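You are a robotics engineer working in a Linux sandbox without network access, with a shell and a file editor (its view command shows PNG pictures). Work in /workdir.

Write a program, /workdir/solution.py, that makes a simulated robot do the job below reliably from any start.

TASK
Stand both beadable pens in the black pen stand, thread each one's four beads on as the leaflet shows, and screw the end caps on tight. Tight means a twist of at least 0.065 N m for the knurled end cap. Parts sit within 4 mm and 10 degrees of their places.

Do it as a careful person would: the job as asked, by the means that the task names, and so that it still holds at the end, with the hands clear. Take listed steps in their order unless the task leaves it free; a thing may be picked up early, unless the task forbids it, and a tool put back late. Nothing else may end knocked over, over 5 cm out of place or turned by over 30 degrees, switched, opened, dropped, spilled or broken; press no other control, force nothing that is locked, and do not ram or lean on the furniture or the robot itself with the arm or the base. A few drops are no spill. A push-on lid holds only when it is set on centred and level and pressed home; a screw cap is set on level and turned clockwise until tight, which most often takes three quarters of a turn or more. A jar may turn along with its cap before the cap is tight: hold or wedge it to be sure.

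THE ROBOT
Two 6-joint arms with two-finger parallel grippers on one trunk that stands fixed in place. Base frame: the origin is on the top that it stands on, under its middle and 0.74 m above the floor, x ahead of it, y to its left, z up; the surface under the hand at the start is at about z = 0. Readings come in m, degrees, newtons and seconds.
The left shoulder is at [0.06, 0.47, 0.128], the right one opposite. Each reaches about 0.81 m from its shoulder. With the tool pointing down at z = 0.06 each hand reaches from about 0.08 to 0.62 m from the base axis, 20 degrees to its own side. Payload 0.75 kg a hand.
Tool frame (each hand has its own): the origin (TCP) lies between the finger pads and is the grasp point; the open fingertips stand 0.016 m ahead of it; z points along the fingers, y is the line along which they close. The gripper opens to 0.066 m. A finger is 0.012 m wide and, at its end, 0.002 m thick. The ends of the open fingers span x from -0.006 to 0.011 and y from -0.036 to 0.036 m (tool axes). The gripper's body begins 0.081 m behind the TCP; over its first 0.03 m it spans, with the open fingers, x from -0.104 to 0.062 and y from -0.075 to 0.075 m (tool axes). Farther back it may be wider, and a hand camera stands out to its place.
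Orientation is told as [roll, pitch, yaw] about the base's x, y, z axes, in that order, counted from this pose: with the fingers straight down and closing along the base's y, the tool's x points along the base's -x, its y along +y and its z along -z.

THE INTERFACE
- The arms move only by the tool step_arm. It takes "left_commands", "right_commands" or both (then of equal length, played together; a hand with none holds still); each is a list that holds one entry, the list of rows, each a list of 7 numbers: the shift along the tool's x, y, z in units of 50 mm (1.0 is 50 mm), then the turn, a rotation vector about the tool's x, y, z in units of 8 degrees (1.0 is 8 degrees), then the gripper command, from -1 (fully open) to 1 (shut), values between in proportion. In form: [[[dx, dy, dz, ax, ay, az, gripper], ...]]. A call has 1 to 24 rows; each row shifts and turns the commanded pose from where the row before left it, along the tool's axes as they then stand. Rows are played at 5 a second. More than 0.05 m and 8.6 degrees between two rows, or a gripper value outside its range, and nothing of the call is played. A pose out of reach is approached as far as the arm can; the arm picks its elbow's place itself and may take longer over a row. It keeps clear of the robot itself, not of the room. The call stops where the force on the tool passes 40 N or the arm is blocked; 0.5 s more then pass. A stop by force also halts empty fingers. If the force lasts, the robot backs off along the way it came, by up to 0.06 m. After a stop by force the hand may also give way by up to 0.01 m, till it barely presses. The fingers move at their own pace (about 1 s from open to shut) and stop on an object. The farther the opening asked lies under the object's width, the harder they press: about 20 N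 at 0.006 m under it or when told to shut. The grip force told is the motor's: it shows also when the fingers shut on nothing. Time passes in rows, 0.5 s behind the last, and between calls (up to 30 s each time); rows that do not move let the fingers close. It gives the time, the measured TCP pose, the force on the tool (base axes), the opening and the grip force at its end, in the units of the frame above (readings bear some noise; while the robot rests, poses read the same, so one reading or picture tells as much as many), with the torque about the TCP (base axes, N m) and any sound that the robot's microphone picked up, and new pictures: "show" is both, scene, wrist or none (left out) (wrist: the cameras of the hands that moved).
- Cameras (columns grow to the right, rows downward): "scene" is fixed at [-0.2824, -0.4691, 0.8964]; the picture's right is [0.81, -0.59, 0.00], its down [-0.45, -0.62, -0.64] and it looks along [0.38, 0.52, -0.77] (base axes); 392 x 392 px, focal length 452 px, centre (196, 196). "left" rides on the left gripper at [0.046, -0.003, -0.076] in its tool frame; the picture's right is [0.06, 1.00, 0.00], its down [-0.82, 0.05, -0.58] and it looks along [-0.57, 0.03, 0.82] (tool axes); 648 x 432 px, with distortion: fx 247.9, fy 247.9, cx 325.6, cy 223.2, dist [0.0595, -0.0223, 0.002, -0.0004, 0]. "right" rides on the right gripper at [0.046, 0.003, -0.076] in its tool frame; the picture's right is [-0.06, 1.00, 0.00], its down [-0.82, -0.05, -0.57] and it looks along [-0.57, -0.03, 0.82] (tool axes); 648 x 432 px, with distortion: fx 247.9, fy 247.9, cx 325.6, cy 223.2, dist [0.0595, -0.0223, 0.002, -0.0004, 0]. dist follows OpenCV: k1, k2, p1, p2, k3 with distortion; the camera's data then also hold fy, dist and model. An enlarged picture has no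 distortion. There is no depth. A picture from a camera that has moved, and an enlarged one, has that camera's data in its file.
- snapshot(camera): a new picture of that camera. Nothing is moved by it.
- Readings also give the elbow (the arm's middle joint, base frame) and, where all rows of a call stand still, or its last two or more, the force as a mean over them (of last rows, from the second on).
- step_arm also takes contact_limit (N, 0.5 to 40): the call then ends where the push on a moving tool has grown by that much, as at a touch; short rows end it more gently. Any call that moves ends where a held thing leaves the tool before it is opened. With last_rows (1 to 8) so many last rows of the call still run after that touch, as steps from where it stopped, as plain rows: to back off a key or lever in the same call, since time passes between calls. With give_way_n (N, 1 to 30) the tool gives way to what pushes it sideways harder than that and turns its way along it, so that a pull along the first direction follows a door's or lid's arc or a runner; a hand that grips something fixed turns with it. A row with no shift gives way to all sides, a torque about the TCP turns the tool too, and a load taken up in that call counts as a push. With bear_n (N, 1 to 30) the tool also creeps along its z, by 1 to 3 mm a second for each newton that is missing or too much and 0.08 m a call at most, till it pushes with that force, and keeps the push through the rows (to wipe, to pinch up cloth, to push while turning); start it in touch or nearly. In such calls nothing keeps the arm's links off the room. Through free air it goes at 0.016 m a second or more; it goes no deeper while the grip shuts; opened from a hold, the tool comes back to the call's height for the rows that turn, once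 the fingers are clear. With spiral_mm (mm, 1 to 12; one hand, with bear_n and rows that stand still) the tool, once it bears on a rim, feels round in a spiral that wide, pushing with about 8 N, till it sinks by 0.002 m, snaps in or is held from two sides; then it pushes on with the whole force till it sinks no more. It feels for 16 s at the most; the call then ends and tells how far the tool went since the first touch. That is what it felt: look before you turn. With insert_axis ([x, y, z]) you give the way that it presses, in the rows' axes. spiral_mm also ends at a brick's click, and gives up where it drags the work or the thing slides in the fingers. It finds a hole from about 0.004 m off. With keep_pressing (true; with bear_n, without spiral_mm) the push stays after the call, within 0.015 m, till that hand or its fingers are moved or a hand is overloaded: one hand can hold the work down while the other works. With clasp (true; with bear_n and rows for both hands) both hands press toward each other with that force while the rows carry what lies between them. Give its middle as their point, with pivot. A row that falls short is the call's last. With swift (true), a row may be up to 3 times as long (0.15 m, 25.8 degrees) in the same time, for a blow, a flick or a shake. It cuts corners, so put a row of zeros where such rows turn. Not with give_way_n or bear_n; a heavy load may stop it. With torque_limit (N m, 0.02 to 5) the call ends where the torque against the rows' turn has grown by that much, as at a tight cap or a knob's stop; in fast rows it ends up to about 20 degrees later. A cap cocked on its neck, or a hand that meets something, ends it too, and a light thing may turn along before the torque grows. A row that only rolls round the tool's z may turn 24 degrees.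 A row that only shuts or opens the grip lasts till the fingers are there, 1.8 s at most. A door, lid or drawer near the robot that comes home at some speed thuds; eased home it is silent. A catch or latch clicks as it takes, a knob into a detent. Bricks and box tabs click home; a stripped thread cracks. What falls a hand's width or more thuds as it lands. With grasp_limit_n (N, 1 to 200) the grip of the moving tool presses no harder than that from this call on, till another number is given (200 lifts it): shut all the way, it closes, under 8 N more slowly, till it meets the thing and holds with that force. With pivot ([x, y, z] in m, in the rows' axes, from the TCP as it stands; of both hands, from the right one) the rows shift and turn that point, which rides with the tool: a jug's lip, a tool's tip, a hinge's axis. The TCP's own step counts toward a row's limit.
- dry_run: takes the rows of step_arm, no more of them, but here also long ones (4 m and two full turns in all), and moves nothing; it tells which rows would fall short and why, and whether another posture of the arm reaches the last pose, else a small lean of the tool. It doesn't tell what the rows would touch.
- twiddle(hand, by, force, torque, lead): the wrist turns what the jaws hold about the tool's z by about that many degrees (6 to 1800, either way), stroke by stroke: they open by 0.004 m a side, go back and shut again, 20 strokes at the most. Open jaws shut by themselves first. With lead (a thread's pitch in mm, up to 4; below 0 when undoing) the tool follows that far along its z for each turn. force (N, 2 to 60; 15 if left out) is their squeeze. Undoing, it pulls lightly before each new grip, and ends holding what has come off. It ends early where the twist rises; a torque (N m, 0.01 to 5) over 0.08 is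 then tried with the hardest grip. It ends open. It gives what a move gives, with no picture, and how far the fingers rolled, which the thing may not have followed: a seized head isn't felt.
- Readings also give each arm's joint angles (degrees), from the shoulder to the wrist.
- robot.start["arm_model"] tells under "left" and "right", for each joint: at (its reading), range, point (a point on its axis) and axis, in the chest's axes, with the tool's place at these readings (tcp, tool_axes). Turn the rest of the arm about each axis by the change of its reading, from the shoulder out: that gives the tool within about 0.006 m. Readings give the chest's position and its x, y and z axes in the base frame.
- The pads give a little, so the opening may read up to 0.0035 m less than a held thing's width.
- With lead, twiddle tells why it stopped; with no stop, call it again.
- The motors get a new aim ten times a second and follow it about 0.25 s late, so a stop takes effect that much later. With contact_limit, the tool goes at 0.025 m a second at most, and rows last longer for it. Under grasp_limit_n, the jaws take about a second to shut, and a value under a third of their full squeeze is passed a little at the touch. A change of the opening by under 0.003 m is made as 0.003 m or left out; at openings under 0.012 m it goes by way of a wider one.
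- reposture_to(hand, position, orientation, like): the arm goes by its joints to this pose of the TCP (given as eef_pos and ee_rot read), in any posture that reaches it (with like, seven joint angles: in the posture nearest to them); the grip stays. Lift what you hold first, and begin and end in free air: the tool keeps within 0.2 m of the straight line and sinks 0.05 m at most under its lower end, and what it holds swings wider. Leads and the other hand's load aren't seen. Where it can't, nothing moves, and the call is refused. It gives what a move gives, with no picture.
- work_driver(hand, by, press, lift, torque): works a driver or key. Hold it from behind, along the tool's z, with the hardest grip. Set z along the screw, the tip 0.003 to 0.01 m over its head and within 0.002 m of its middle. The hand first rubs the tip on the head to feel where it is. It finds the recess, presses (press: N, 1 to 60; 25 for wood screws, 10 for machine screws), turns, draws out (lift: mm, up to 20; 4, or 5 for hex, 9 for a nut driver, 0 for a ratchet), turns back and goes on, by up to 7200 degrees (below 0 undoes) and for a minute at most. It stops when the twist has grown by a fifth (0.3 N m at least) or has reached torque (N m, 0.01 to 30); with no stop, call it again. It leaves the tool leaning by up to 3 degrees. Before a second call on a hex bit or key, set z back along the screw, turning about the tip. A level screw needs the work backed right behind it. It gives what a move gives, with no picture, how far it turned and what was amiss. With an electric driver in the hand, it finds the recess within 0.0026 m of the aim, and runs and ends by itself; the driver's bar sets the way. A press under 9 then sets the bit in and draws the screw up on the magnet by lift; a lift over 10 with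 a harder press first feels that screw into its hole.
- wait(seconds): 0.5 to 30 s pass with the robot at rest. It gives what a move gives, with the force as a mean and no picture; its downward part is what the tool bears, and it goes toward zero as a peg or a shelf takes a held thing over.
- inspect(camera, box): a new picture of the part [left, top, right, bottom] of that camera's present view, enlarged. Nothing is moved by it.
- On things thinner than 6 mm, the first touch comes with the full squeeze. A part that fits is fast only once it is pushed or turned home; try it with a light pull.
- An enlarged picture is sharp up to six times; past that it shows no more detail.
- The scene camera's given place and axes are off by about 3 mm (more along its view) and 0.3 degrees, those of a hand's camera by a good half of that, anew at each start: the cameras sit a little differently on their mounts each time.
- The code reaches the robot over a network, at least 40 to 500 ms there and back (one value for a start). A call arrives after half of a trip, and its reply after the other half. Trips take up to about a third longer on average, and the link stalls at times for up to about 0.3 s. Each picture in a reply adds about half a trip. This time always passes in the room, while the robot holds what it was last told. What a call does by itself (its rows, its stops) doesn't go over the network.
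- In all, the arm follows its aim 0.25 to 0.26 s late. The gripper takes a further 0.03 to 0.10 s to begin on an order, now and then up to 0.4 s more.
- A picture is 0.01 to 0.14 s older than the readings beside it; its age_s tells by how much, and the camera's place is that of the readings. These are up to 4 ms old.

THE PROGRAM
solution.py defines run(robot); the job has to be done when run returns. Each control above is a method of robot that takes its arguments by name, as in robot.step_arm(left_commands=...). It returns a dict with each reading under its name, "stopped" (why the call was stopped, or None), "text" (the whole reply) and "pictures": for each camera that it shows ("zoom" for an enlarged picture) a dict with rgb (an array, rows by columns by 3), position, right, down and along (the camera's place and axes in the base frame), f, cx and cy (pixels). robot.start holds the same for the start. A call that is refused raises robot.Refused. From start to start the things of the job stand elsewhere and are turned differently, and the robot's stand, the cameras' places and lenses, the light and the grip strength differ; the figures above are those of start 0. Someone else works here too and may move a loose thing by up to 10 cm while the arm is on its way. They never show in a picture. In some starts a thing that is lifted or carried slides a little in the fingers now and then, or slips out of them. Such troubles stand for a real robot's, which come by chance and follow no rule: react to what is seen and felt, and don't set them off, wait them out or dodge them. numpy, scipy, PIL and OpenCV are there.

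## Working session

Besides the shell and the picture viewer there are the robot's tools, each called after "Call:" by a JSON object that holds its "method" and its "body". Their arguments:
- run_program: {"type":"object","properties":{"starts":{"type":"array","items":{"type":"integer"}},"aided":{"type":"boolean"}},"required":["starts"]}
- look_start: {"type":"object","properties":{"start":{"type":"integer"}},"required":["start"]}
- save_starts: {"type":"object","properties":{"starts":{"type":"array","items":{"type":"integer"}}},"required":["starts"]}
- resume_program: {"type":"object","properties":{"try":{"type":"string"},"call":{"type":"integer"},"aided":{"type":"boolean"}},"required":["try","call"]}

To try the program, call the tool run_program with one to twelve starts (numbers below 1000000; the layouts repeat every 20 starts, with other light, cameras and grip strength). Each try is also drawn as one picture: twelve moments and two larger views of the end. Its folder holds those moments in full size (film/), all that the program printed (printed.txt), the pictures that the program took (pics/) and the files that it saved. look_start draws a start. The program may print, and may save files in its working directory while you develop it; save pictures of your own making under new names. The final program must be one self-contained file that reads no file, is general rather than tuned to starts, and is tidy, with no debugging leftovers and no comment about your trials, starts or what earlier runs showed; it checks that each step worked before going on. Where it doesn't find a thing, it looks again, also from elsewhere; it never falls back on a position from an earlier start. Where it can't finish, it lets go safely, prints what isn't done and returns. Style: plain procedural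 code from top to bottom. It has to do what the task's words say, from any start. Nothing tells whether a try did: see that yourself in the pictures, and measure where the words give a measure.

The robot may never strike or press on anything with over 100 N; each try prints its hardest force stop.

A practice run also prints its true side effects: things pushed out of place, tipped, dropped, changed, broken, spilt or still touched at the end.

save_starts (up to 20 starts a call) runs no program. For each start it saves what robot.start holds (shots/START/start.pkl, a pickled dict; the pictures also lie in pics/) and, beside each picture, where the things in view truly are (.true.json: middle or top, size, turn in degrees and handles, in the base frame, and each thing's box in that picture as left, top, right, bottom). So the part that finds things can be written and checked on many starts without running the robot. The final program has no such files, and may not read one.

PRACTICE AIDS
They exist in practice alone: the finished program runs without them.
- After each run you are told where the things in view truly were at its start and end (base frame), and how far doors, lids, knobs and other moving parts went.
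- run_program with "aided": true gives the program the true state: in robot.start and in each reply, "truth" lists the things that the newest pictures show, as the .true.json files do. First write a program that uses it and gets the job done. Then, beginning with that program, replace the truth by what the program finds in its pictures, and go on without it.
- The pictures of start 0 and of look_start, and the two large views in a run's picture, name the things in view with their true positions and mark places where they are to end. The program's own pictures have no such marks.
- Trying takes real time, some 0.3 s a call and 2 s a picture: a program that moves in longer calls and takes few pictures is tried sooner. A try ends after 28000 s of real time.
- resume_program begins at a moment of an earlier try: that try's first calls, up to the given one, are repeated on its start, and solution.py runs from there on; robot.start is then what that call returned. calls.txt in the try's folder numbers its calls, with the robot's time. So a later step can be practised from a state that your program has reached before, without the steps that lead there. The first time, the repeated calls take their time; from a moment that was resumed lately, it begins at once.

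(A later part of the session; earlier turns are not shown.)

```bash
cd /workdir/dev; cat src/10_core.py; cat src/20_vision.py
```

```text
import cv2
import numpy as np
from scipy.spatial.transform import Rotation

rad, deg = np.radians, np.degrees
X, Y, Z = np.eye(3)
MM = 0.001

# Geometry. A pose is a pair (position, rotation matrix).

DOWN = np.diag([-1.0, 1.0, -1.0])


def norm(v):
    return np.sqrt(np.square(v).sum(-1))


def unit(v):
    return v / (norm(v)[..., None] + 1e-12)


def turn(vector):
    return cv2.Rodrigues(np.asarray(vector, float))[0]


def turn_of(R):
    return Rotation.from_matrix(R).as_rotvec()


def turn_between(a, b):
    """The least turn that takes direction a to direction b."""
    pivot = np.cross(a, b) + 1e-9 * X
    return turn(unit(pivot) * np.arctan2(norm(pivot), a @ b))


def angle_between(a, b):
    return deg(np.arccos(np.clip(a @ b, -1, 1)))


def compose(a, b):
    return a[0] + a[1] @ b[0], a[1] @ b[1]


def inverse(pose):
    return -pose[1].T @ pose[0], pose[1].T


def shifted(pose, shift):
    return pose[0] + shift, pose[1]


def changed(pose, change):
    return pose[0] + change[:3], turn(change[3:]) @ pose[1]


def change_between(a, b):
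    return np.r_[b[0] - a[0], turn_of(b[1] @ a[1].T)]


def spread(pose, points):
    return pose[0] + points @ pose[1].T


def level_pose(x, y, z, yaw):
    return np.array([x, y, z]), turn(Z * yaw)


def tool_turn(yaw, pitch):
    """The tool's rotation; with both angles at 0 degrees the fingers point down."""
    return turn(Z * rad(yaw)) @ turn(Y * rad(pitch)) @ DOWN


# Arms. Joint angles are the read ones: waist, shoulder, elbow, forearm roll, wrist pitch, wrist roll.

JOINTS = [0, 1, 3, 4, 5, 6]
FLANGE = np.array([[0.0, 0, 1], [0, 1, 0], [-1, 0, 0]])
CRANK = np.arctan(0.2)
SLACK = rad([0.25, 0.52, 0.52, 0.15, 0.12, 0.3])
FULL_OPENING = 66 * MM


def new_arm(robot, name):
    """An arm as it is drawn; the calibration later moves its base and sets its offsets."""
    model = robot.start["arm_model"][name]
    points = np.array(model["point"])
    side = -np.sign(model["axis"][0][2])
    signs = np.array([-side, 1, 1, -side, 1, -side])
    drawn = {"base": (points[1] + robot.start["chest position"], np.eye(3)), "offset": np.zeros(6),
             "lengths": norm(np.diff([*points[1::2], model["tcp"]], axis=0))}
    arm = {**drawn, "drawn": drawn, "name": name, "side": side, "way": np.zeros(6), "sag": np.zeros(6), "grip": -1.0, "load": None, "parked": False,
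           "errors": np.zeros(15), "greys": [], "limits": np.sort(rad(model["range"])[JOINTS] * signs[:, None])}
    take_readings(arm, robot.start)
    drawn["camera"] = compose(inverse(pose_at(drawn, arm["q"])), camera_of(robot.start["pictures"][name]))
    arm["camera"] = arm["mount"] = drawn["camera"]
    return arm


def links(arm, q):
    """The tool's pose, and for each joint a point on its axis and that axis."""
    (shoulder, base), (upper, lower, hand), q = arm["base"], arm["lengths"], q + arm["offset"]
    waist = base @ turn(Z * q[0])
    elbow = shoulder + waist @ turn(Y * (q[1] + CRANK)) @ Z * upper
    fore = waist @ turn(Y * (q[1] + q[2] - np.pi / 2))
    wrist = elbow + fore[:, 0] * lower
    rolled = fore @ turn(X * q[3])
    R = rolled @ turn(Y * q[4]) @ turn(X * q[5]) @ FLANGE
    axes = np.array([base[:, 2], waist[:, 1], waist[:, 1], fore[:, 0], rolled[:, 1], R[:, 2]])
    pivots = np.array([shoulder, shoulder, elbow, wrist, wrist, wrist])
    return (wrist + R[:, 2] * hand, R), pivots, axes


def pose_at(arm, q):
    return links(arm, q)[0]


def tool_pose(arm):
    return pose_at(arm, arm["q"])


def joints_for(arm, pose):
    """Joint angles for a pose of the tool; out of reach the elbow comes out straight."""
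    p, R = compose(inverse(arm["base"]), pose)
    a, b, hand = arm["lengths"]
    reach = p - R[:, 2] * hand
    d = norm(reach)
    inner = np.arccos(np.clip([(a * a + d * d - b * b) / (2 * a * d), (a * a + b * b - d * d) / (2 * a * b)], -1, 1))
    waist = np.arctan2(reach[1], reach[0])
    shoulder = np.arctan2(norm(reach[:2]), reach[2]) - inner[0] - CRANK
    elbow = np.pi - inner[1] + CRANK
    M = (turn(Z * waist) @ turn(Y * (shoulder + elbow - np.pi / 2))).T @ R @ FLANGE.T
    wrist = np.arctan2(M[1, 0], -M[2, 0]), np.arccos(np.clip(M[0, 0], -1, 1)), np.arctan2(M[0, 1], M[0, 2])
    return np.array([waist, shoulder, elbow, *wrist]) - arm["offset"]


def take_readings(arm, reply):
    name = arm["name"]
    R = Rotation.from_euler("xyz", reply[name + "_ee_rot"], degrees=True).as_matrix() @ DOWN
    arm["q"] = joints_for(arm["drawn"], (np.array(reply[name + "_eef_pos"]), R))
    arm["width"], arm["reply"] = reply[name + "_grip_width"], reply


def aim_here(arm):
    """Takes note that the commanded pose has become the one that was last read."""
    arm["aim"], arm["way"] = arm["q"], np.clip(-arm["sag"] / SLACK, -1, 1)


def fix_aim(robot, arm):
    """Rows count from the commanded pose, which no reading tells; this makes it the pose that was last read."""
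    name, reply = arm["name"], arm["reply"]
    aim_here(arm)
    take_readings(arm, robot.reposture_to(hand=name, position=reply[name + "_eef_pos"], orientation=reply[name + "_ee_rot"],
                                          like=reply[name + "_joint angles"]))


def play(robot, arm, aims, **options):
    """Sends the aims as rows; gives why they were stopped, or None."""
    poses = [pose_at(arm["drawn"], q) for q in [arm["aim"], *aims]]
    moves = [compose(inverse(a), b) for a, b in zip(poses, poses[1:])]
    rows = [[*map(float, p / 0.05), *map(float, deg(turn_of(R)) / 8), arm["grip"]] for p, R in moves]
    arm["aim"] = aims[-1]
    for first in range(0, len(rows), 24):
        reply = robot.step_arm(**{arm["name"] + "_commands": [rows[first:first + 24]]}, **options)
        take_readings(arm, reply)
        if reply["stopped"] or "out of reach" in reply["text"]:
            aim_here(arm)
            return reply["stopped"] or "out of reach"
    return None


def steps_between(arm, a, b, stride):
    """Even steps from joint angles a to b, each short enough for one row."""
    count = 1
    while True:
        path = np.linspace(a, b, count + 1)
        poses = [pose_at(arm, q) for q in path]
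        changes = np.array([change_between(u, v) for u, v in zip(poses, poses[1:])])
        excess = max(norm(changes[:, :3]).max() / stride, norm(changes[:, 3:]).max() / rad(8))
        if excess <= 1:
            return list(path[1:])
        count = max(count + 1, int(count * excess))


def drive(robot, arm, stations, stride=0.035, **options):
    """Moves through joint angles. Each joint's aim leads it by the slack that its friction takes."""
    last = arm["q"]
    arm["sag"] = arm["aim"] - arm["q"] - SLACK * arm["way"]
    aims = [arm["aim"]]
    for q in stations:
        arm["way"] = np.where(np.abs(q - last) > rad(0.02), np.sign(q - last), arm["way"])
        aims += steps_between(arm, aims[-1], q + arm["sag"] + SLACK * arm["way"], stride)
        last = q
    return play(robot, arm, aims[1:], **options)


def line_between(arm, start, goal):
    change = change_between(start, goal)
    count = int(norm(change[:3]) / 0.025) + 1
    return [joints_for(arm, changed(start, change * (k + 1) / count)) for k in range(count)]


def slide(robot, arm, goal, stride=0.02, **options):
    """Moves the tool to a pose along a straight line."""
    return drive(robot, arm, line_between(arm, tool_pose(arm), goal), stride, **options)


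def trim(robot, arm, point, target, within=0.6 * MM, tries=6):
    """Brings a point of the tool onto a target, by the joints with the finest step; gives what is left."""
    used = [1, 3, 4]
    for attempt in range(tries + 1):
        q = arm["q"].copy()
        (p, R), pivots, axes = links(arm, q)
        error = target - (p + R @ point)
        if attempt == tries or (norm(error[:2]) < within and abs(error[2]) < 2 * within):
            return error
        sweeps = np.cross(axes[used], p + R @ point - pivots[used])
        turns = np.linalg.solve(sweeps.T, error)
        turns *= np.abs(turns) * norm(sweeps) > within * np.array([1.4, 0.6, 0.6])
        q[used] += 0.8 * np.clip(turns, -rad(2), rad(2))
        if drive(robot, arm, [q]):
            return error


def set_opening(robot, arm, opening, **options):
    arm["grip"] = float(1 - 2 * opening / FULL_OPENING)
    return play(robot, arm, [arm["aim"]], **options)


# Shapes, given in mm. A shape is a list of convex solids along its own z axis. Each has corners, which give its
# outline, and faces, whose borders show as edges from the side that sees them run anticlockwise.

def ring(radius, height, sides):
    angles = (np.arange(sides) + 0.5) * 2 * np.pi / sides
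    return np.c_[radius * np.cos(angles), radius * np.sin(angles), np.full(sides, height)] * MM


def solid(corners, faces=()):
    normals = [np.cross(face[1] - face[0], face[2] - face[1]) for face in faces]
    borders = [[a, b, normal] for face, normal in zip(faces, normals) for a, b in zip(face, np.roll(face, -1, 0))]
    return {"corners": np.vstack(corners), "borders": np.reshape(borders, (-1, 3, 3))}


def facets(rings):
    return [np.array([low[k - 1], low[k], high[k], high[k - 1]]) for low, high in zip(rings, rings[1:]) for k in range(len(low))]


def lathe(profile, top=(), bottom=(), sides=32):
    """A turned solid from (radius, height) pairs, with circles of the given radii on its ends."""
    rings = [ring(r, h, sides) for r, h in profile]
    ends = [ring(r, profile[-1][1], sides) for r in top] + [ring(r, profile[0][1], sides)[::-1] for r in bottom]
    return solid(rings, ends + (facets(rings) if sides < 12 else []))


def rectangle(length, width, height, x=0, y=0):
    return (np.array([[1, 1, 0], [-1, 1, 0], [-1, -1, 0], [1, -1, 0]]) * [length, width, 0] / 2 + [x, y, height]) * MM


def both_sides(finger, opening):
    return [(finger + Y * opening / 2) * [1, side, 1] for side in (-1, 1)]


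def lifted(part, height):
    return {"corners": part["corners"] + Z * height, "borders": part["borders"] + np.outer([1, 1, 0], Z * height)}


MAT = [solid([rectangle(175.2, 155.2, 5), rectangle(175.2, 155.2, 6)])]
FACETED = [(5.45, -7), (9, -2.95), (9, 2.95), (5.45, 7)]
SHAPES = {
    "round": [lathe([(9 * np.cos(a), 9 * np.sin(a)) for a in np.linspace(-1.095, 1.095, 13)], (4.5, 3.45), (4.5, 3.45))],
    "faceted": [lathe(FACETED, (3.4,), (3.4,), 8)],
    "spacer": [lathe([(6.5, -4), (7.5, -2.9), (7.5, 2.9), (6.5, 4)], (6.5, 3.45), (6.5, 3.45))],
    "cap": [lathe([(6.5, -7), (7, -6.4), (7, 6.4), (6.5, 7)], (6.5,), (6.5,))],
    "pen": [lathe([(9, 0), (9.5, 0.5), (9.5, 2.5), (9, 3)], (9,), (9,)), lathe([(6, 3), (6, 32.5), (5.5, 33)], (5.7,)),
            lathe([(2, 33), (2, 95), (1, 96)])],
}
KNURLED = [{**SHAPES["cap"][0], "borders": np.vstack([SHAPES["cap"][0]["borders"],
                                                     np.stack([ring(7, -5.5, 14), ring(7, 5.5, 14), ring(1, 0, 14)], 1)])}]
PEN_FOOT = lathe([(0.5, -40), (6, -26.5), (6, 0)])
STAND = [solid([rectangle(56, 140, 0), rectangle(56, 140, 48)],
               [rectangle(56, 140, 48), rectangle(11.4, 11.4, 48, 0, 40), rectangle(11.4, 11.4, 48, 0, -40)])]
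LEAFLET = [solid([rectangle(0, 420, 0), rectangle(0, 420, 265, 96.5)])]
FINGERTIP = np.array([[x, y, 16] for x in (8, -2) for y in (0, 1.5)] +
                     [[x, y, -14] for x in (15.5, -10.5) for y in (1.4, 7.7)]) * MM
FINGER = np.array([[8, 0, 16], [8, 1.5, 16], [-2, 0, 16], [-2, 1.5, 16], [30, 23, -54], [31, 4, -60],
                   [-26, 4, -69], [-26, 23, -60], [25, 25, -80], [-21, 4, -80]]) * MM


# Pictures. A view is one undistorted picture with the place of its camera.

def camera_of(picture):
    axes = np.stack([picture["right"], picture["down"], picture["along"]], 1)
    return np.array(picture["position"]), Rotation.from_matrix(axes).as_matrix()


def placed(view):
    """Sets the view's camera by its arm's present calibration, and marks what the fingers hide."""
    view["tool"] = pose_at(view["arm"], view["q"])
    view["camera"] = compose(view["tool"], view["arm"]["camera"])
    view["hidden"] = np.zeros(view["rgb"].shape[:2], np.uint8)
    for finger in both_sides(FINGER, view["width"]):
        blot(view, view["hidden"], spread(view["tool"], finger), 0.6 * MM)
    return view


def view_of(arm, picture):
    drawn = arm["drawn"]
    q = joints_for(drawn, compose(camera_of(picture), inverse(drawn["camera"])))
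    return placed({"arm": arm, "q": q, "width": arm["width"], "rgb": picture["rgb"], "f": picture["f"],
                   "centre": np.array([picture["cx"], picture["cy"]]) - 0.5})


def look(robot, arm, points=None, margin=0.0):
    """A new view from the hand's camera, enlarged to show the points and a margin round them."""
    lens = robot.start["pictures"][arm["name"]]
    size = np.array(lens["rgb"].shape[1::-1])
    corner, box = np.zeros(2), size
    if points is not None:
        p, R = compose(tool_pose(arm), arm["camera"])
        ahead = (np.atleast_2d(points) - p) @ R
        depths = np.maximum(ahead[:, 2:], 0.02)
        pixels = lens["f"] * ahead[:, :2] / depths + [lens["cx"], lens["cy"]]
        border = lens["f"] * margin * norm(ahead)[:, None] / depths ** 2
        low, high = np.clip((pixels - border).min(0), 0, size), np.clip((pixels + border).max(0), 0, size)
        box = size * np.clip(((high - low) / size).max(), 1 / 6, 1)
        corner = np.clip((low + high - box) / 2, 0, size - box)
    reply = robot.inspect(camera=arm["name"], box=[int(v) for v in (*corner, *(corner + box))])
    return view_of(arm, reply["pictures"]["zoom"])


def past_load(view):
    """The view with what the hand holds marked as hiding."""
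    load, hidden = view["arm"]["load"], view["hidden"].copy()
    for part in shape_of(load) if load else []:
        blot(view, hidden, spread(compose(view["tool"], load["in_hand"]), part["corners"]), 1.5 * MM)
    return {**view, "hidden": hidden}


def project(view, points):
    ahead = (points - view["camera"][0]) @ view["camera"][1]
    return view["f"] * ahead[..., :2] / np.maximum(ahead[..., 2:], 5 * MM) + view["centre"]


def pixels_per_metre(view, point):
    return view["f"] / norm(point - view["camera"][0])


def blot(view, mask, points, margin):
    """Marks where a convex solid, grown by the margin, shows in the picture."""
    outline = cv2.convexHull(np.round(project(view, points)).astype(np.int32))
    cv2.fillConvexPoly(mask, outline, 1)
    cv2.polylines(mask, [outline], True, 1, 1 + min(int(2 * margin * pixels_per_metre(view, points.mean(0))), 300))


def sample(image, pixels):
    pixels = pixels.astype(np.float32)
    return cv2.remap(image, pixels[..., 0], pixels[..., 1], cv2.INTER_LINEAR, borderMode=cv2.BORDER_REPLICATE)


def in_sight(view, pixels):
    hidden = view["hidden"]
    size = np.array(hidden.shape[::-1])
    column, row = np.moveaxis(np.clip(pixels, 0, size - 1).astype(int), -1, 0)
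    return ((pixels > 3) & (pixels < size - 4)).all(-1) & (hidden[row, column] == 0)


def along_lines(view, starts, ends, step):
    """Points at even steps in the picture along straight lines, with their pixels and the normals there."""
    ways = project(view, ends) - project(view, starts)
    run = np.r_[0, np.cumsum(np.minimum(norm(ways), 100 * step))]
    marks = np.arange(0.3 * step, run[-1], step)
    line = np.searchsorted(run, marks) - 1
    points = starts[line] + (ends - starts)[line] * ((marks - run[line]) / np.diff(run)[line])[:, None]
    return points, project(view, points), unit(ways[line, ::-1]) * [1, -1]


def edges_of(view, shape, pose, step):
    """Where the shape's edges should show: points, their pixels and the normals there."""
    eye = (view["camera"][0] - pose[0]) @ pose[1]
    found, nearer = [], []
    for part in sorted(shape, key=lambda part: abs(part["corners"][:, 2].mean() - eye[2])):
        corners, borders = spread(pose, part["corners"]), part["borders"]
        pixels = project(view, corners).astype(np.float32)
        order = cv2.convexHull(pixels, returnPoints=False)[:, 0]
        borders = borders[((eye - borders[:, 0]) * borders[:, 2]).sum(1) > 0]
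        outer = along_lines(view, corners[order], corners[np.roll(order, 1)], step)
        inner = along_lines(view, spread(pose, borders[:, 0]), spread(pose, borders[:, 1]), step)
        for edges, keep in ((outer, np.ones(len(outer[0]), bool)), (inner, inside_by(inner[1], pixels[order]) > 1)):
            for outline in nearer:
                keep &= inside_by(edges[1], outline) < -1
            found.append([values[keep] for values in edges])
        nearer.append(pixels[order])
    return [np.vstack(values) for values in zip(*found)]


def inside_by(pixels, outline):
    """How many pixels deep each point lies inside a convex outline."""
    inward = unit(np.roll(outline, -1, 0) - outline)[:, ::-1] * [-1, 1]
    return (pixels @ inward.T - (outline * inward).sum(1)).min(1)


def nearest_edges(image, pixels, normals, reach, grain):
    """For each point, how far along its normal the likeliest edge lies, and how strong that is."""
    places = np.linspace(-reach - grain, reach + grain, 2 * int(np.clip(2 * reach / grain, 4, 40)) + 5)
    line = pixels[:, None] + normals[:, None] * places[:, None]
    across, aside = normals[:, None] * grain, normals[:, None, ::-1] * [1, -1] * grain
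    slope = sum(sample(image, line + across + k * aside) - sample(image, line - across + k * aside) for k in (-1.5, 0, 1.5))
    drift = sample(image, line + aside) - sample(image, line - aside)
    strength = norm(slope) / 3
    inner = strength[:, 1:-1]
    peaks = (inner >= strength[:, :-2]) & (inner > strength[:, 2:]) & (norm(drift)[:, 1:-1] < inner)
    best = (peaks * np.sqrt(inner) * np.exp(-0.7 * (places[1:-1] / reach) ** 2)).argmax(1)
    before, top, after = (strength[np.arange(len(best)), best + k] for k in range(3))
    between = 0.5 * (before - after) / np.minimum(before - 2 * top + after, -1e-6)
    return places[best + 1] + np.clip(between, -1, 1) * (places[1] - places[0]), top * peaks.any(1)


def fit(views, shape, guess, doubt, reach):
    """Lays a shape onto the edges in the views. Doubt (m and rad, in base axes) tells how far the guess may be
    off; edges are sought within the reach. Gives the pose, the share of edges found and the information matrix."""
    pose, prior = guess, np.diag(1 / np.square(doubt))
    images = [cv2.GaussianBlur(view["rgb"].astype(np.float32), (0, 0), 0.8) for view in views]
    for shrink in (1, 0.8, 0.6, 0.45, 0.3, 0.2, 0.12, 0.08):
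        rows, misses, strengths, widths = [], [], [], []
        for view, image in zip(views, images):
            scale = pixels_per_metre(view, pose[0])
            points, pixels, normals = edges_of(view, shape, pose, 6)
            seen = in_sight(view, pixels)
            points, pixels, normals = points[seen], pixels[seen], normals[seen]
            if len(points) < 8:
                continue
            width = max(reach * scale * shrink, 2.0)
            miss, strength = nearest_edges(image, pixels, normals, width, max(1.0, width / 12))
            p, R = view["camera"]
            pull = np.c_[normals * view["f"], -((pixels - view["centre"]) * normals).sum(1)] @ R.T
            pull /= ((points - p) @ R[:, 2])[:, None]
            rows.append(np.c_[pull, np.cross(points - pose[0], pull)])
            misses.append(miss)
            strengths.append(strength)
            widths.append(np.full(len(miss), width))
        if not rows:
            return guess, 0.0, prior
        rows, misses, strengths, widths = (np.concatenate(part) for part in (rows, misses, strengths, widths))
        trust = np.clip(strengths / 10 - 0.3, 0, 1) / (0.5 * widths) ** 2
        step = np.zeros(6)
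        for _ in range(5):
            weights = trust / (1 + ((misses - rows @ step) / (0.35 * widths)) ** 2) ** 2
            information = rows.T @ (rows * weights[:, None])
            step = np.linalg.solve(information + prior, rows.T @ (weights * misses) - prior @ change_between(guess, pose))
        pose = changed(pose, step)
    return pose, np.mean((np.abs(misses - rows @ step) < 1.2) & (strengths > 5)), information + prior


# The table seen from above

def table_grid(centre, size, cell, height):
    x, y = (centre[k] + np.arange(-size[k] / 2, size[k] / 2, cell) for k in (0, 1))
    return np.stack([*np.meshgrid(x, y), np.full((len(y), len(x)), height)], -1)


def woodiness(view):
    """1 where the picture shows bare wood, 0 where it shows something grey, black or white."""
    warmth = cv2.GaussianBlur(view["rgb"][..., 0].astype(np.float32) - view["rgb"][..., 2], (0, 0), 1)
    return np.clip(warmth / (0.5 * np.percentile(warmth[view["hidden"] == 0], 85) + 1e-6) - 0.4, 0, 1)


def find_rectangle(views, size, height, centre, extent, yaws, open_side=False):
    """The level rectangle of that size that stands out best from the wood round it, and by how much (0 to 1).
    With open_side, its side toward +x is not looked for."""
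    cell, band = 2 * MM, 8 * MM
    grid = table_grid(centre, np.add(extent, norm(np.array(size)) + 2 * band), cell, height)
    wood = np.full(grid.shape[:2], -1, np.float32)
    for view in views:
        pixels = project(view, grid)
        wood = np.maximum(wood, np.where(in_sight(view, pixels), sample(woodiness(view), pixels), -1))
    wood = np.where(wood < 0, 0, wood - 0.5).astype(np.float32)
    half = int((norm(np.array(size)) / 2 + band) / cell)
    patch = table_grid([0, 0], [(2 * half + 0.5) * cell] * 2, cell, 0)
    patch -= patch[half, half]
    best = 0.0, None
    for yaw in yaws:
        local = (patch @ turn(Z * yaw))[..., :2]
        beyond = (np.abs(local) - np.array(size) / 2).max(-1)
        template = np.sign(beyond) * (np.abs(beyond) < band) * ((local[..., 0] < 0) | (not open_side))
        scores = cv2.matchTemplate(wood, template.astype(np.float32), cv2.TM_CCORR) * 2 / np.abs(template).sum()
        _, score, _, (column, row) = cv2.minMaxLoc(scores)
        if score > best[0]:
            best = score, level_pose(*grid[row + half, column + half, :2], 0, yaw)
    return best[1], best[0]


# Small parts seen from near by

PATCH_SCALE, PATCH_HALF, PATCH_PLAY = 3000, 48, 11
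AXES = np.array([[np.sin(tilt) * np.cos(way), np.sin(tilt) * np.sin(way), np.cos(tilt)] for tilt in rad(np.arange(0, 91, 6))
                 for way in np.linspace(0, 2 * np.pi, int(60 * np.sin(tilt)) + 1, endpoint=False)])


def patch_of(view, point):
    """The view turned to look straight at the point, at a fixed scale, with the way of its edges at each pixel
    as a complex number of twice their normal's angle."""
    p, R = view["camera"]
    patch = {"camera": (p, turn_between(R[:, 2], unit(point - p)) @ R), "f": PATCH_SCALE * norm(point - p), "centre": PATCH_HALF}
    steps = (np.arange(2 * PATCH_HALF + 1) - PATCH_HALF) / PATCH_SCALE
    pixels = project(view, point + np.stack(np.meshgrid(steps, steps), -1) @ patch["camera"][1][:, :2].T)
    blur = max(0.5, 0.5 * pixels_per_metre(view, point) / PATCH_SCALE)
    patch["rgb"] = sample(cv2.GaussianBlur(view["rgb"].astype(np.float32), (0, 0), blur), pixels)
    patch["seen"] = in_sight(view, pixels)
    down, right = np.gradient(20 * np.sqrt(patch["rgb"] + 10), axis=(0, 1))
    energy = cv2.GaussianBlur((down ** 2 + right ** 2).mean(-1), (0, 0), 1.2)
    ways = ((right + 1j * down) ** 2).mean(-1) / (energy + 4.0) * patch["seen"]
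    patch["ways"] = np.stack([cv2.GaussianBlur(part.astype(np.float32), (0, 0), 0.6) for part in (ways.real, ways.imag)])
    return patch


def match_shape(patch, form, axes):
    """For each axis, how well the form's edges match the patch, and the pose in which they do."""
    p, R = patch["camera"]
    middle, side = p + R[:, 2] * patch["f"] / PATCH_SCALE, 2 * PATCH_PLAY + 1
    shape = KNURLED if form == "cap" else SHAPES[form]
    windows = np.lib.stride_tricks.sliding_window_view(patch["ways"], (side, side), (1, 2))
    windows = np.moveaxis(windows, 0, 2).reshape(*windows.shape[1:3], 2, -1)
    slants, ways = np.round(deg(np.arccos(np.clip(axes @ R[:, 2], -1, 1))) / 4) * 4, np.arctan2(axes @ R[:, 1], axes @ R[:, 0])
    scores, poses = np.full(len(axes), -np.inf), [None] * len(axes)
    for slant in np.unique(slants):
        for spin in (0, 11, 22.5, 34) if form == "faceted" else (0,):
            turned = turn(Y * rad(slant)) @ turn(Z * rad(spin))
            _, pixels, normals = edges_of(patch, shape, (middle, R @ turned), 3)
            places, normals = (pixels - PATCH_HALF) @ [1, 1j], (normals @ [1, 1j]) ** 2
            for k in np.flatnonzero(slants == slant):
                at = places * np.exp(1j * ways[k]) + (PATCH_HALF - PATCH_PLAY + 0.5) * (1 + 1j)
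                row, column = at.imag.astype(int), at.real.astype(int)
                wanted = (normals * np.exp(2j * ways[k])).astype(np.complex64).view(np.float32).reshape(-1, 2)
                match = np.einsum("ij,ijk", wanted, windows[row, column])
                down, right = divmod(match.argmax(), side)
                score = match.max() - 0.15 * patch["seen"][row + down, column + right].sum()
                if score > scores[k]:
                    shift = np.array([right - PATCH_PLAY, down - PATCH_PLAY, 0]) / PATCH_SCALE
                    scores[k], poses[k] = score, (middle + R @ shift, R @ turn(Z * ways[k]) @ turned)
    return scores, poses
```

```bash
cd /workdir/dev; cat src/30_plan.py; cat src/40_calibrate.py
```

```text
# Keeping clear. The arm is a set of balls, and all else a set of rounded boxes.

HAND_BODY = np.array([[x, y, -100, 29] for x in (-8, 6) for y in range(-57, 58, 19)] +
                     [[50, 0, -83, 22], [-42, 0, -120, 29], [-80, 0, -127, 40], [0, 0, -145, 48], [0, 0, -195, 50]]) * MM
PEN_BALLS = np.array([[0, 0, z, 9.5 if z == 0 else 6] for z in range(-36, 97, 6)]) * MM
PINS = [(-60, -52), (-60, 0), (-60, 52), (-10, -26), (-10, 26)]
LEAFLET_LEAN = rad(20)
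TABLE = level_pose(0, 0, 0, 0)


def hand_balls(opening):
    back = np.array([1, 3, 6, 10, 16, 24, 34, 46, 61, 78]) * MM
    r = np.minimum(1.5 * MM + 0.22 * back, 20 * MM) / 2
    across = (-2 * MM - 0.28 * back + r, 3 * MM - 0.02 * back, 8 * MM + 0.26 * back - r)
    fingers = [np.c_[x, side * (opening / 2 + 0.05 * back + r), 16 * MM - back, r + 0.04 * back] for x in across for side in (-1, 1)]
    return np.vstack([*fingers, HAND_BODY])


def moved_balls(pose, balls):
    return np.c_[spread(pose, balls[:, :3]), balls[:, 3]]


def laden_balls(arm):
    balls, load = hand_balls(arm["width"]), arm["load"]
    if not load:
        return balls
    return np.vstack([balls, moved_balls(load["in_hand"], PEN_BALLS if load["form"] == "pen" else np.array([[0, 0, 0, 9 * MM]]))])


def box_on(pose, middle, size, rounding=0.0):
    return spread(pose, np.multiply(middle, MM)), pose[1], np.multiply(size, MM / 2), rounding * MM


def floors(world):
    """The boxes that loose things can lie on."""
    boxes = [box_on(TABLE, [0, 0, -500], [4000, 4000, 1000])]
    boxes += [box_on(board, [0, 0, 0], [180, 160, 12]) for board in world["boards"].values()]
    boxes += [box_on(board, [58, 0, 25], [33, 33, 50]) for board in world["boards"].values()]
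    return boxes + ([box_on(world["stand"], [0, 0, 24], [56, 140, 48])] if world["stand"] else [])


def fixtures(world):
    """The scene camera's mast, the arms' feet and the leaflet, or the room that the leaflet may take."""
    boxes = [box_on(TABLE, [0, 0, 10], [0, 0, 40], 58), box_on((X * 0.02, turn(Y * rad(-18))), [0, 0, 300], [0, 0, 600], 34)]
    boxes += [box_on(TABLE, arm["base"][0] * [1000, 1000, 0], [100, 100, 0], 55) for arm in world["arms"]]
    if not world["leaflet"]:
        return boxes + [box_on(TABLE, [480, 0, 140], [500, 800, 280])]
    face = compose(world["leaflet"], (np.zeros(3), turn(Y * LEAFLET_LEAN)))
    return boxes + [box_on(face, [0, 0, 142], [0, 430, 284], 6), box_on(world["leaflet"], [150, 0, 135], [100, 430, 270])]


def boxes_of(thing):
    if thing["pose"] is None:
        return []
    if thing["form"] == "pen":
        return [box_on(thing["pose"], [0, 0, 50], [0, 0, 92], 9.5), box_on(thing["pose"], [0, 0, -17], [0, 0, 34], 6)]
    return [box_on(thing["pose"], [0, 0, 0], [0, 0, 0], 9)]


def obstacles(world, without=None):
    """All that the arms must not touch, but for one thing."""
    boxes = floors(world) + fixtures(world)
    boxes += [box_on(TABLE, [0, side * 1080, 0], [4000, 1000, 4000]) for side in (-1, 1)]
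    boxes += [box_on(board, [x, y, 6], [0, 0, 5], 1.8) for board in world["boards"].values() for x, y in PINS]
    boxes += [box for thing in world["pens"] + world["parts"] if thing is not without for box in boxes_of(thing)]
    return stacked(boxes)


def stacked(boxes):
    return [np.array(values) for values in zip(*boxes)]


def gaps(balls, boxes):
    """How far each ball is from each box."""
    middles, turns, halves, roundings = boxes
    beyond = np.abs((balls[:, :3] - middles[:, None]) @ turns) - halves[:, None]
    return (norm(np.maximum(beyond, 0)) + np.minimum(beyond.max(-1), 0) - roundings[:, None] - balls[:, 3]).T


def floor_under(world, points):
    height = np.zeros(np.shape(points)[:-1])
    for middle, R, half, _ in floors(world):
        height = np.maximum(height, (middle[2] + half[2]) * (np.abs((points - middle) @ R) < half)[..., :2].all(-1))
    return height


def clearance(arm, q, balls, boxes):
    """The least gap between the arm at these joint angles and the boxes."""
    pose, (_, shoulder, elbow, wrist, _, _), _ = links(arm, q)
    limbs = np.vstack([np.linspace(wrist, elbow, 6)[1:], [0.75 * elbow + 0.25 * shoulder]])
    return gaps(np.vstack([moved_balls(pose, balls), np.c_[limbs, np.full(6, 0.045)]]), boxes).min()


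def strain(arm, q):
    """0 for an easy posture, growing toward the joints' limits, infinite at them."""
    low, high = arm["limits"].T.copy()
    low[2:5], high[3] = rad([22, -80, 22]), rad(80)
    low[0], high[0] = np.sort(rad([-55, 130]) * -arm["side"])
    room = deg(np.minimum(q - low, high - q))
    return np.inf if room.min() < 4 else float(np.square(np.maximum(1 - room / 25, 0)).sum())


def trouble(arm, poses, balls, boxes):
    """How awkward it is to go through poses that end near things; infinite where it can't be done."""
    joints = [joints_for(arm, pose) for pose in poses]
    worst = max(strain(arm, q) for q in joints)
    if worst == np.inf or np.ptp(joints, axis=0).max() > 2:
        return np.inf
    room = [clearance(arm, q, balls, boxes) for q in joints]
    return worst + 2 * max(1 - min(room[:-1]) / (7 * MM), 0) ** 2 if min(room) > 0.7 * MM else np.inf


def holding(point, target, R):
    """The tool's pose that has a point of the tool at the target."""
    return target - R @ point, R


# Getting about

def raised(arm, q, height):
    """The posture with the tool lifted to a height, drawn in as far as the reach asks."""
    p, R = pose_at(arm, q)
    if p[2] >= height:
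        return q
    behind = arm["base"][0] + R[:, 2] * arm["lengths"][2]
    wrist = np.r_[p[:2], height] - behind
    flat = norm(wrist[:2])
    wrist[:2] *= np.clip(flat, 0.2, np.sqrt(max(0.585 ** 2 - wrist[2] ** 2, 0.04))) / flat
    lifted = joints_for(arm, (behind + wrist, R))
    lifted[5] = q[5] + (lifted[5] - q[5] + np.pi) % (2 * np.pi) - np.pi
    return np.clip(lifted, arm["limits"][:, 0] + rad(4), arm["limits"][:, 1] - rad(4))


def ways_between(arm, start, end):
    """Ways from one posture to another: ever higher ones, and at last with the arm drawn in."""
    for height in (0, 0.05, 0.08, 0.12, 0.17, 0.22, 0.27, 0.33):
        yield [start, raised(arm, start, height), raised(arm, end, height), end]
    for height in (0.12, 0.2, 0.28):
        ends = raised(arm, start, height), raised(arm, end, height)
        yield [start, ends[0], *(np.r_[q[0], rad([-15, 85, 0, 110]), q[5]] for q in ends), ends[1], end]


def travel(robot, world, arm, goal):
    """Takes the tool to a pose by the lowest way that keeps clear; gives why it was stopped, or None."""
    start, end = arm["q"], joints_for(arm, goal)
    boxes, balls = obstacles(world), laden_balls(arm)
    ends = [(q, clearance(arm, q, balls, boxes)) for q in (start, end)]
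    best = -np.inf, None
    for stations in ways_between(arm, start, end):
        spare = np.inf
        for q in (q for a, b in zip(stations, stations[1:]) for q in steps_between(arm, a, b, 0.012)):
            wanted = min(0.02, *(gap + 0.06 * np.abs(q - at).max() for at, gap in ends))
            spare = min(spare, clearance(arm, q, balls, boxes) - wanted)
            if spare < best[0]:
                break
        best = max(best, (spare, stations), key=lambda way: way[0])
        if spare > -3 * MM:
            break
    if best[0] < -14 * MM:
        return "no clear way"
    for before, q in zip(best[1], best[1][1:]):
        if np.abs(q - before).max() > 1e-6:
            stopped = drive(robot, arm, [q], 0.025 if arm["load"] else 0.04)
            if stopped:
                return stopped
    return None


def park(robot, world, arm):
    if not arm["parked"]:
        arm["parked"] = not travel(robot, world, arm, (arm["base"][0] + [0.2, 0, 0.18], DOWN))


def employ(robot, world, arm):
    """Gets the other arm out of this one's way."""
    for other in world["arms"]:
        if other is not arm:
            park(robot, world, other)
    arm["parked"] = False
    return arm


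def nearer_arm(world, point):
    return min(world["arms"], key=lambda arm: norm(arm["base"][0] - point))


def go_and_face(robot, world, arm, point, distance, dislike):
    """Takes the hand's camera to where it sees a point just over the fingertips, from about that distance.
    dislike rates each direction from the point to the camera, with its joint angles. Tells whether it got there."""
    boxes, balls, options = obstacles(world), laden_balls(arm), []
    for farther in (1, 1.2):
        sighted = arm["camera"][0] + unit(Z - X * (0.22 if arm["load"] else 0.36)) * distance * farther
        for pitch in range(-30, 46, 15):
            for yaw in range(-180, 180, 20):
                pose = holding(sighted, point, tool_turn(yaw, pitch))
                q, way = joints_for(arm, pose), unit(spread(pose, arm["camera"][0]) - point)
                options.append((dislike(way, q) + strain(arm, q) + farther + 0.15 * norm(q - arm["q"]), pose, q, way))
    tries = 0
    for cost, pose, q, way in sorted(options, key=lambda option: option[0]):
        sightline = np.c_[point + np.outer(np.arange(0.03, 0.15, 0.01), way), np.full(12, 7 * MM)]
        if cost < np.inf and tries < 3 and clearance(arm, q, balls, boxes) > 0.015 and gaps(sightline, boxes).min() > 0:
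            tries += 1
            if not travel(robot, world, arm, pose):
                return True
    return False


# Calibration. The fingertips tell how each camera sits on its hand, and the boards' mats how far each arm's
# readings are off.

MAT_SIZE = 0.176, 0.156
# How far off these may be: the six joints' readings, the base's place and turn, the camera's turn about the TCP.
ARM_DOUBT = np.r_[rad([0.8, 0.5, 0.8, 2.5, 2.5, 3]), np.array([7, 3, 3]) * MM, rad([0.5, 0.5, 0.001, 0.25, 0.25, 0.001])]


def sight_fingers(arm, views):
    """Sets the camera's place on the hand so that the fingertips show where they are; tells whether they did."""
    hand = np.zeros(3), np.eye(3)
    shape = [solid([tip]) for tip in both_sides(FINGERTIP, arm["width"])]
    views = [{**view, "camera": arm["drawn"]["camera"], "hidden": 0 * view["hidden"]} for view in views]
    pose, share, _ = fit(views, shape, hand, [3 * MM] * 3 + [0.002] * 3, 6 * MM)
    if share > 0.45:
        arm["camera"] = arm["mount"] = compose(inverse(pose), arm["drawn"]["camera"])
    return share > 0.45


def sight_mat(world, view, name, centre, extent):
    """Finds a board's mat in a view and keeps the sighting for the calibration."""
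    guess, score = find_rectangle([view], MAT_SIZE, 6 * MM, centre, extent, rad(np.arange(-30, 31, 3)))
    if score < 0.25:
        return
    pose, share, information = fit([view], MAT, guess, [0.03] * 3 + [0.1] * 3, 12 * MM)
    if share > 0.7 and in_sight(view, project(view, spread(pose, MAT[0]["corners"]))).sum() >= 6:
        errors = np.linalg.inv(information) + np.diag(np.r_[[0.6 * MM] * 3, [0.003] * 3] ** 2)
        world["sightings"].append({"view": view, "board": name, "pose": compose(inverse(view["camera"]), pose),
                                   "weight": np.linalg.cholesky(np.linalg.inv(errors)).T})
        world["boards"].setdefault(name, guess)
        mat = project(view, spread(pose, table_grid([0, 0], (0.14, 0.12), 5 * MM, 6 * MM)))
        view["arm"]["greys"].append(np.median(sample(view["rgb"], mat)[in_sight(view, mat)], 0))
        solve_calibration(world)


def solve_calibration(world):
    """Sets the arms' errors and the boards' places so that all sightings agree."""
    arms, boards, doubt = world["arms"], world["boards"], np.tile(ARM_DOUBT, 2)
    for _ in range(4):
        errors = np.concatenate([arm["errors"] for arm in arms])
        rows, misses = [np.eye(30, 30 + 3 * len(boards)) / doubt[:, None]], [errors / doubt]
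        for sighting in world["sightings"]:
            arm, name = sighting["view"]["arm"], sighting["board"]
            tool, pivots, axes = links(arm, sighting["view"]["q"])
            seen = compose(compose(tool, arm["camera"]), sighting["pose"])
            axes = np.vstack([axes, np.eye(3), tool[1].T])
            sweeps = np.cross(axes, seen[0] - np.vstack([pivots, [pivots[0]] * 3, [tool[0]] * 3]))
            row, first = np.zeros((6, rows[0].shape[1])), 15 * (arm is arms[1])
            row[:, first:first + 15] = np.insert(np.c_[sweeps, axes], 6, np.eye(3, 6), 0).T
            row[[0, 1, 5], 30 + 3 * list(boards).index(name) + np.arange(3)] = -1
            miss = sighting["weight"] @ change_between(boards[name], seen)
            trust = (1 + miss @ miss / 16) ** -0.25
            rows.append(trust * sighting["weight"] @ row)
            misses.append(trust * miss)
        step = -np.linalg.lstsq(np.vstack(rows), np.concatenate(misses), rcond=1e-12)[0]
        for arm, values in zip(arms, (errors + step[:30]).reshape(2, 15)):
            arm.update(errors=values, offset=values[:6], base=changed(arm["drawn"]["base"], values[6:12]),
                       camera=compose((np.zeros(3), turn(values[12:])), arm["mount"]))
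        for name, (x, y, yaw) in zip(list(boards), step[30:].reshape(-1, 3)):
            boards[name] = changed(boards[name], np.array([x, y, 0, 0, 0, yaw]))


def find_leaflet(world, views):
    middle = np.mean([board[0] for board in world["boards"].values()], 0)
    guess, score = find_rectangle(views, (0.06, 0.42), 0, middle + X * 0.25, (0.36, 0.3), rad(np.arange(-30, 31, 2)), True)
    if score > 0.12:
        world["leaflet"] = fit(views, LEAFLET, shifted(guess, guess[1] @ X * -0.03), [0.01, 0.02, MM, 0.003, 0.003, 0.05], 12 * MM)[0]


def view_board(robot, world, arm, name, distance):
    """Sights a board from a posture unlike those that this arm has sighted from."""
    taken = [sighting["view"]["q"] for sighting in world["sightings"] if sighting["view"]["arm"] is arm] + [arm["q"]]
    board = world["boards"][name]
    if go_and_face(robot, world, arm, board[0], distance, lambda way, q: -norm((taken - q) * [2, 1.5, 1.5, 1.5, 1.5, 0.5]).min()):
        view = look(robot, arm, board[0], 0.16)
        sight_mat(world, view, name, board[0], (0.12, 0.12))
        return [view]
    return []


def calibrate(robot, world):
    """Finds the boards and the leaflet and sets both arms right; gives the views taken, or None if it failed."""
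    views = []
    for arm in world["arms"]:
        employ(robot, world, arm)
        for x, y in ((0.2, 0.19), (0.12, 0.12), (0.28, 0.26), (0.12, 0.26), (0.28, 0.12)):
            centre = np.array([x, y * arm["side"], 0])
            if go_and_face(robot, world, arm, centre, 0.44, lambda way, q: -4 * way[2]):
                fingers = sight_fingers(arm, [look(robot, arm, spread(tool_pose(arm), Z * 0.012), 0.028)])
                views.append(look(robot, arm))
                if fingers:
                    sight_mat(world, views[-1], arm["name"], centre, (0.36, 0.34))
            if arm["name"] in world["boards"]:
                break
        else:
            return None
    find_leaflet(world, views)
    for arm, other in (world["arms"][::-1], world["arms"]):
        employ(robot, world, arm)
        for name, distance in [(arm["name"], 0.4)] * 2 + [(other["name"], 0.4)] * 2 + [(arm["name"], 0.3)] * 3:
            views += view_board(robot, world, arm, name, distance)
    views = [placed(view) for view in views]
    find_leaflet(world, views)
    counts = [sum(sighting["view"]["arm"] is arm for sighting in world["sightings"]) for arm in world["arms"]]
    return views if world["leaflet"] and min(counts) >= 4 else None
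```

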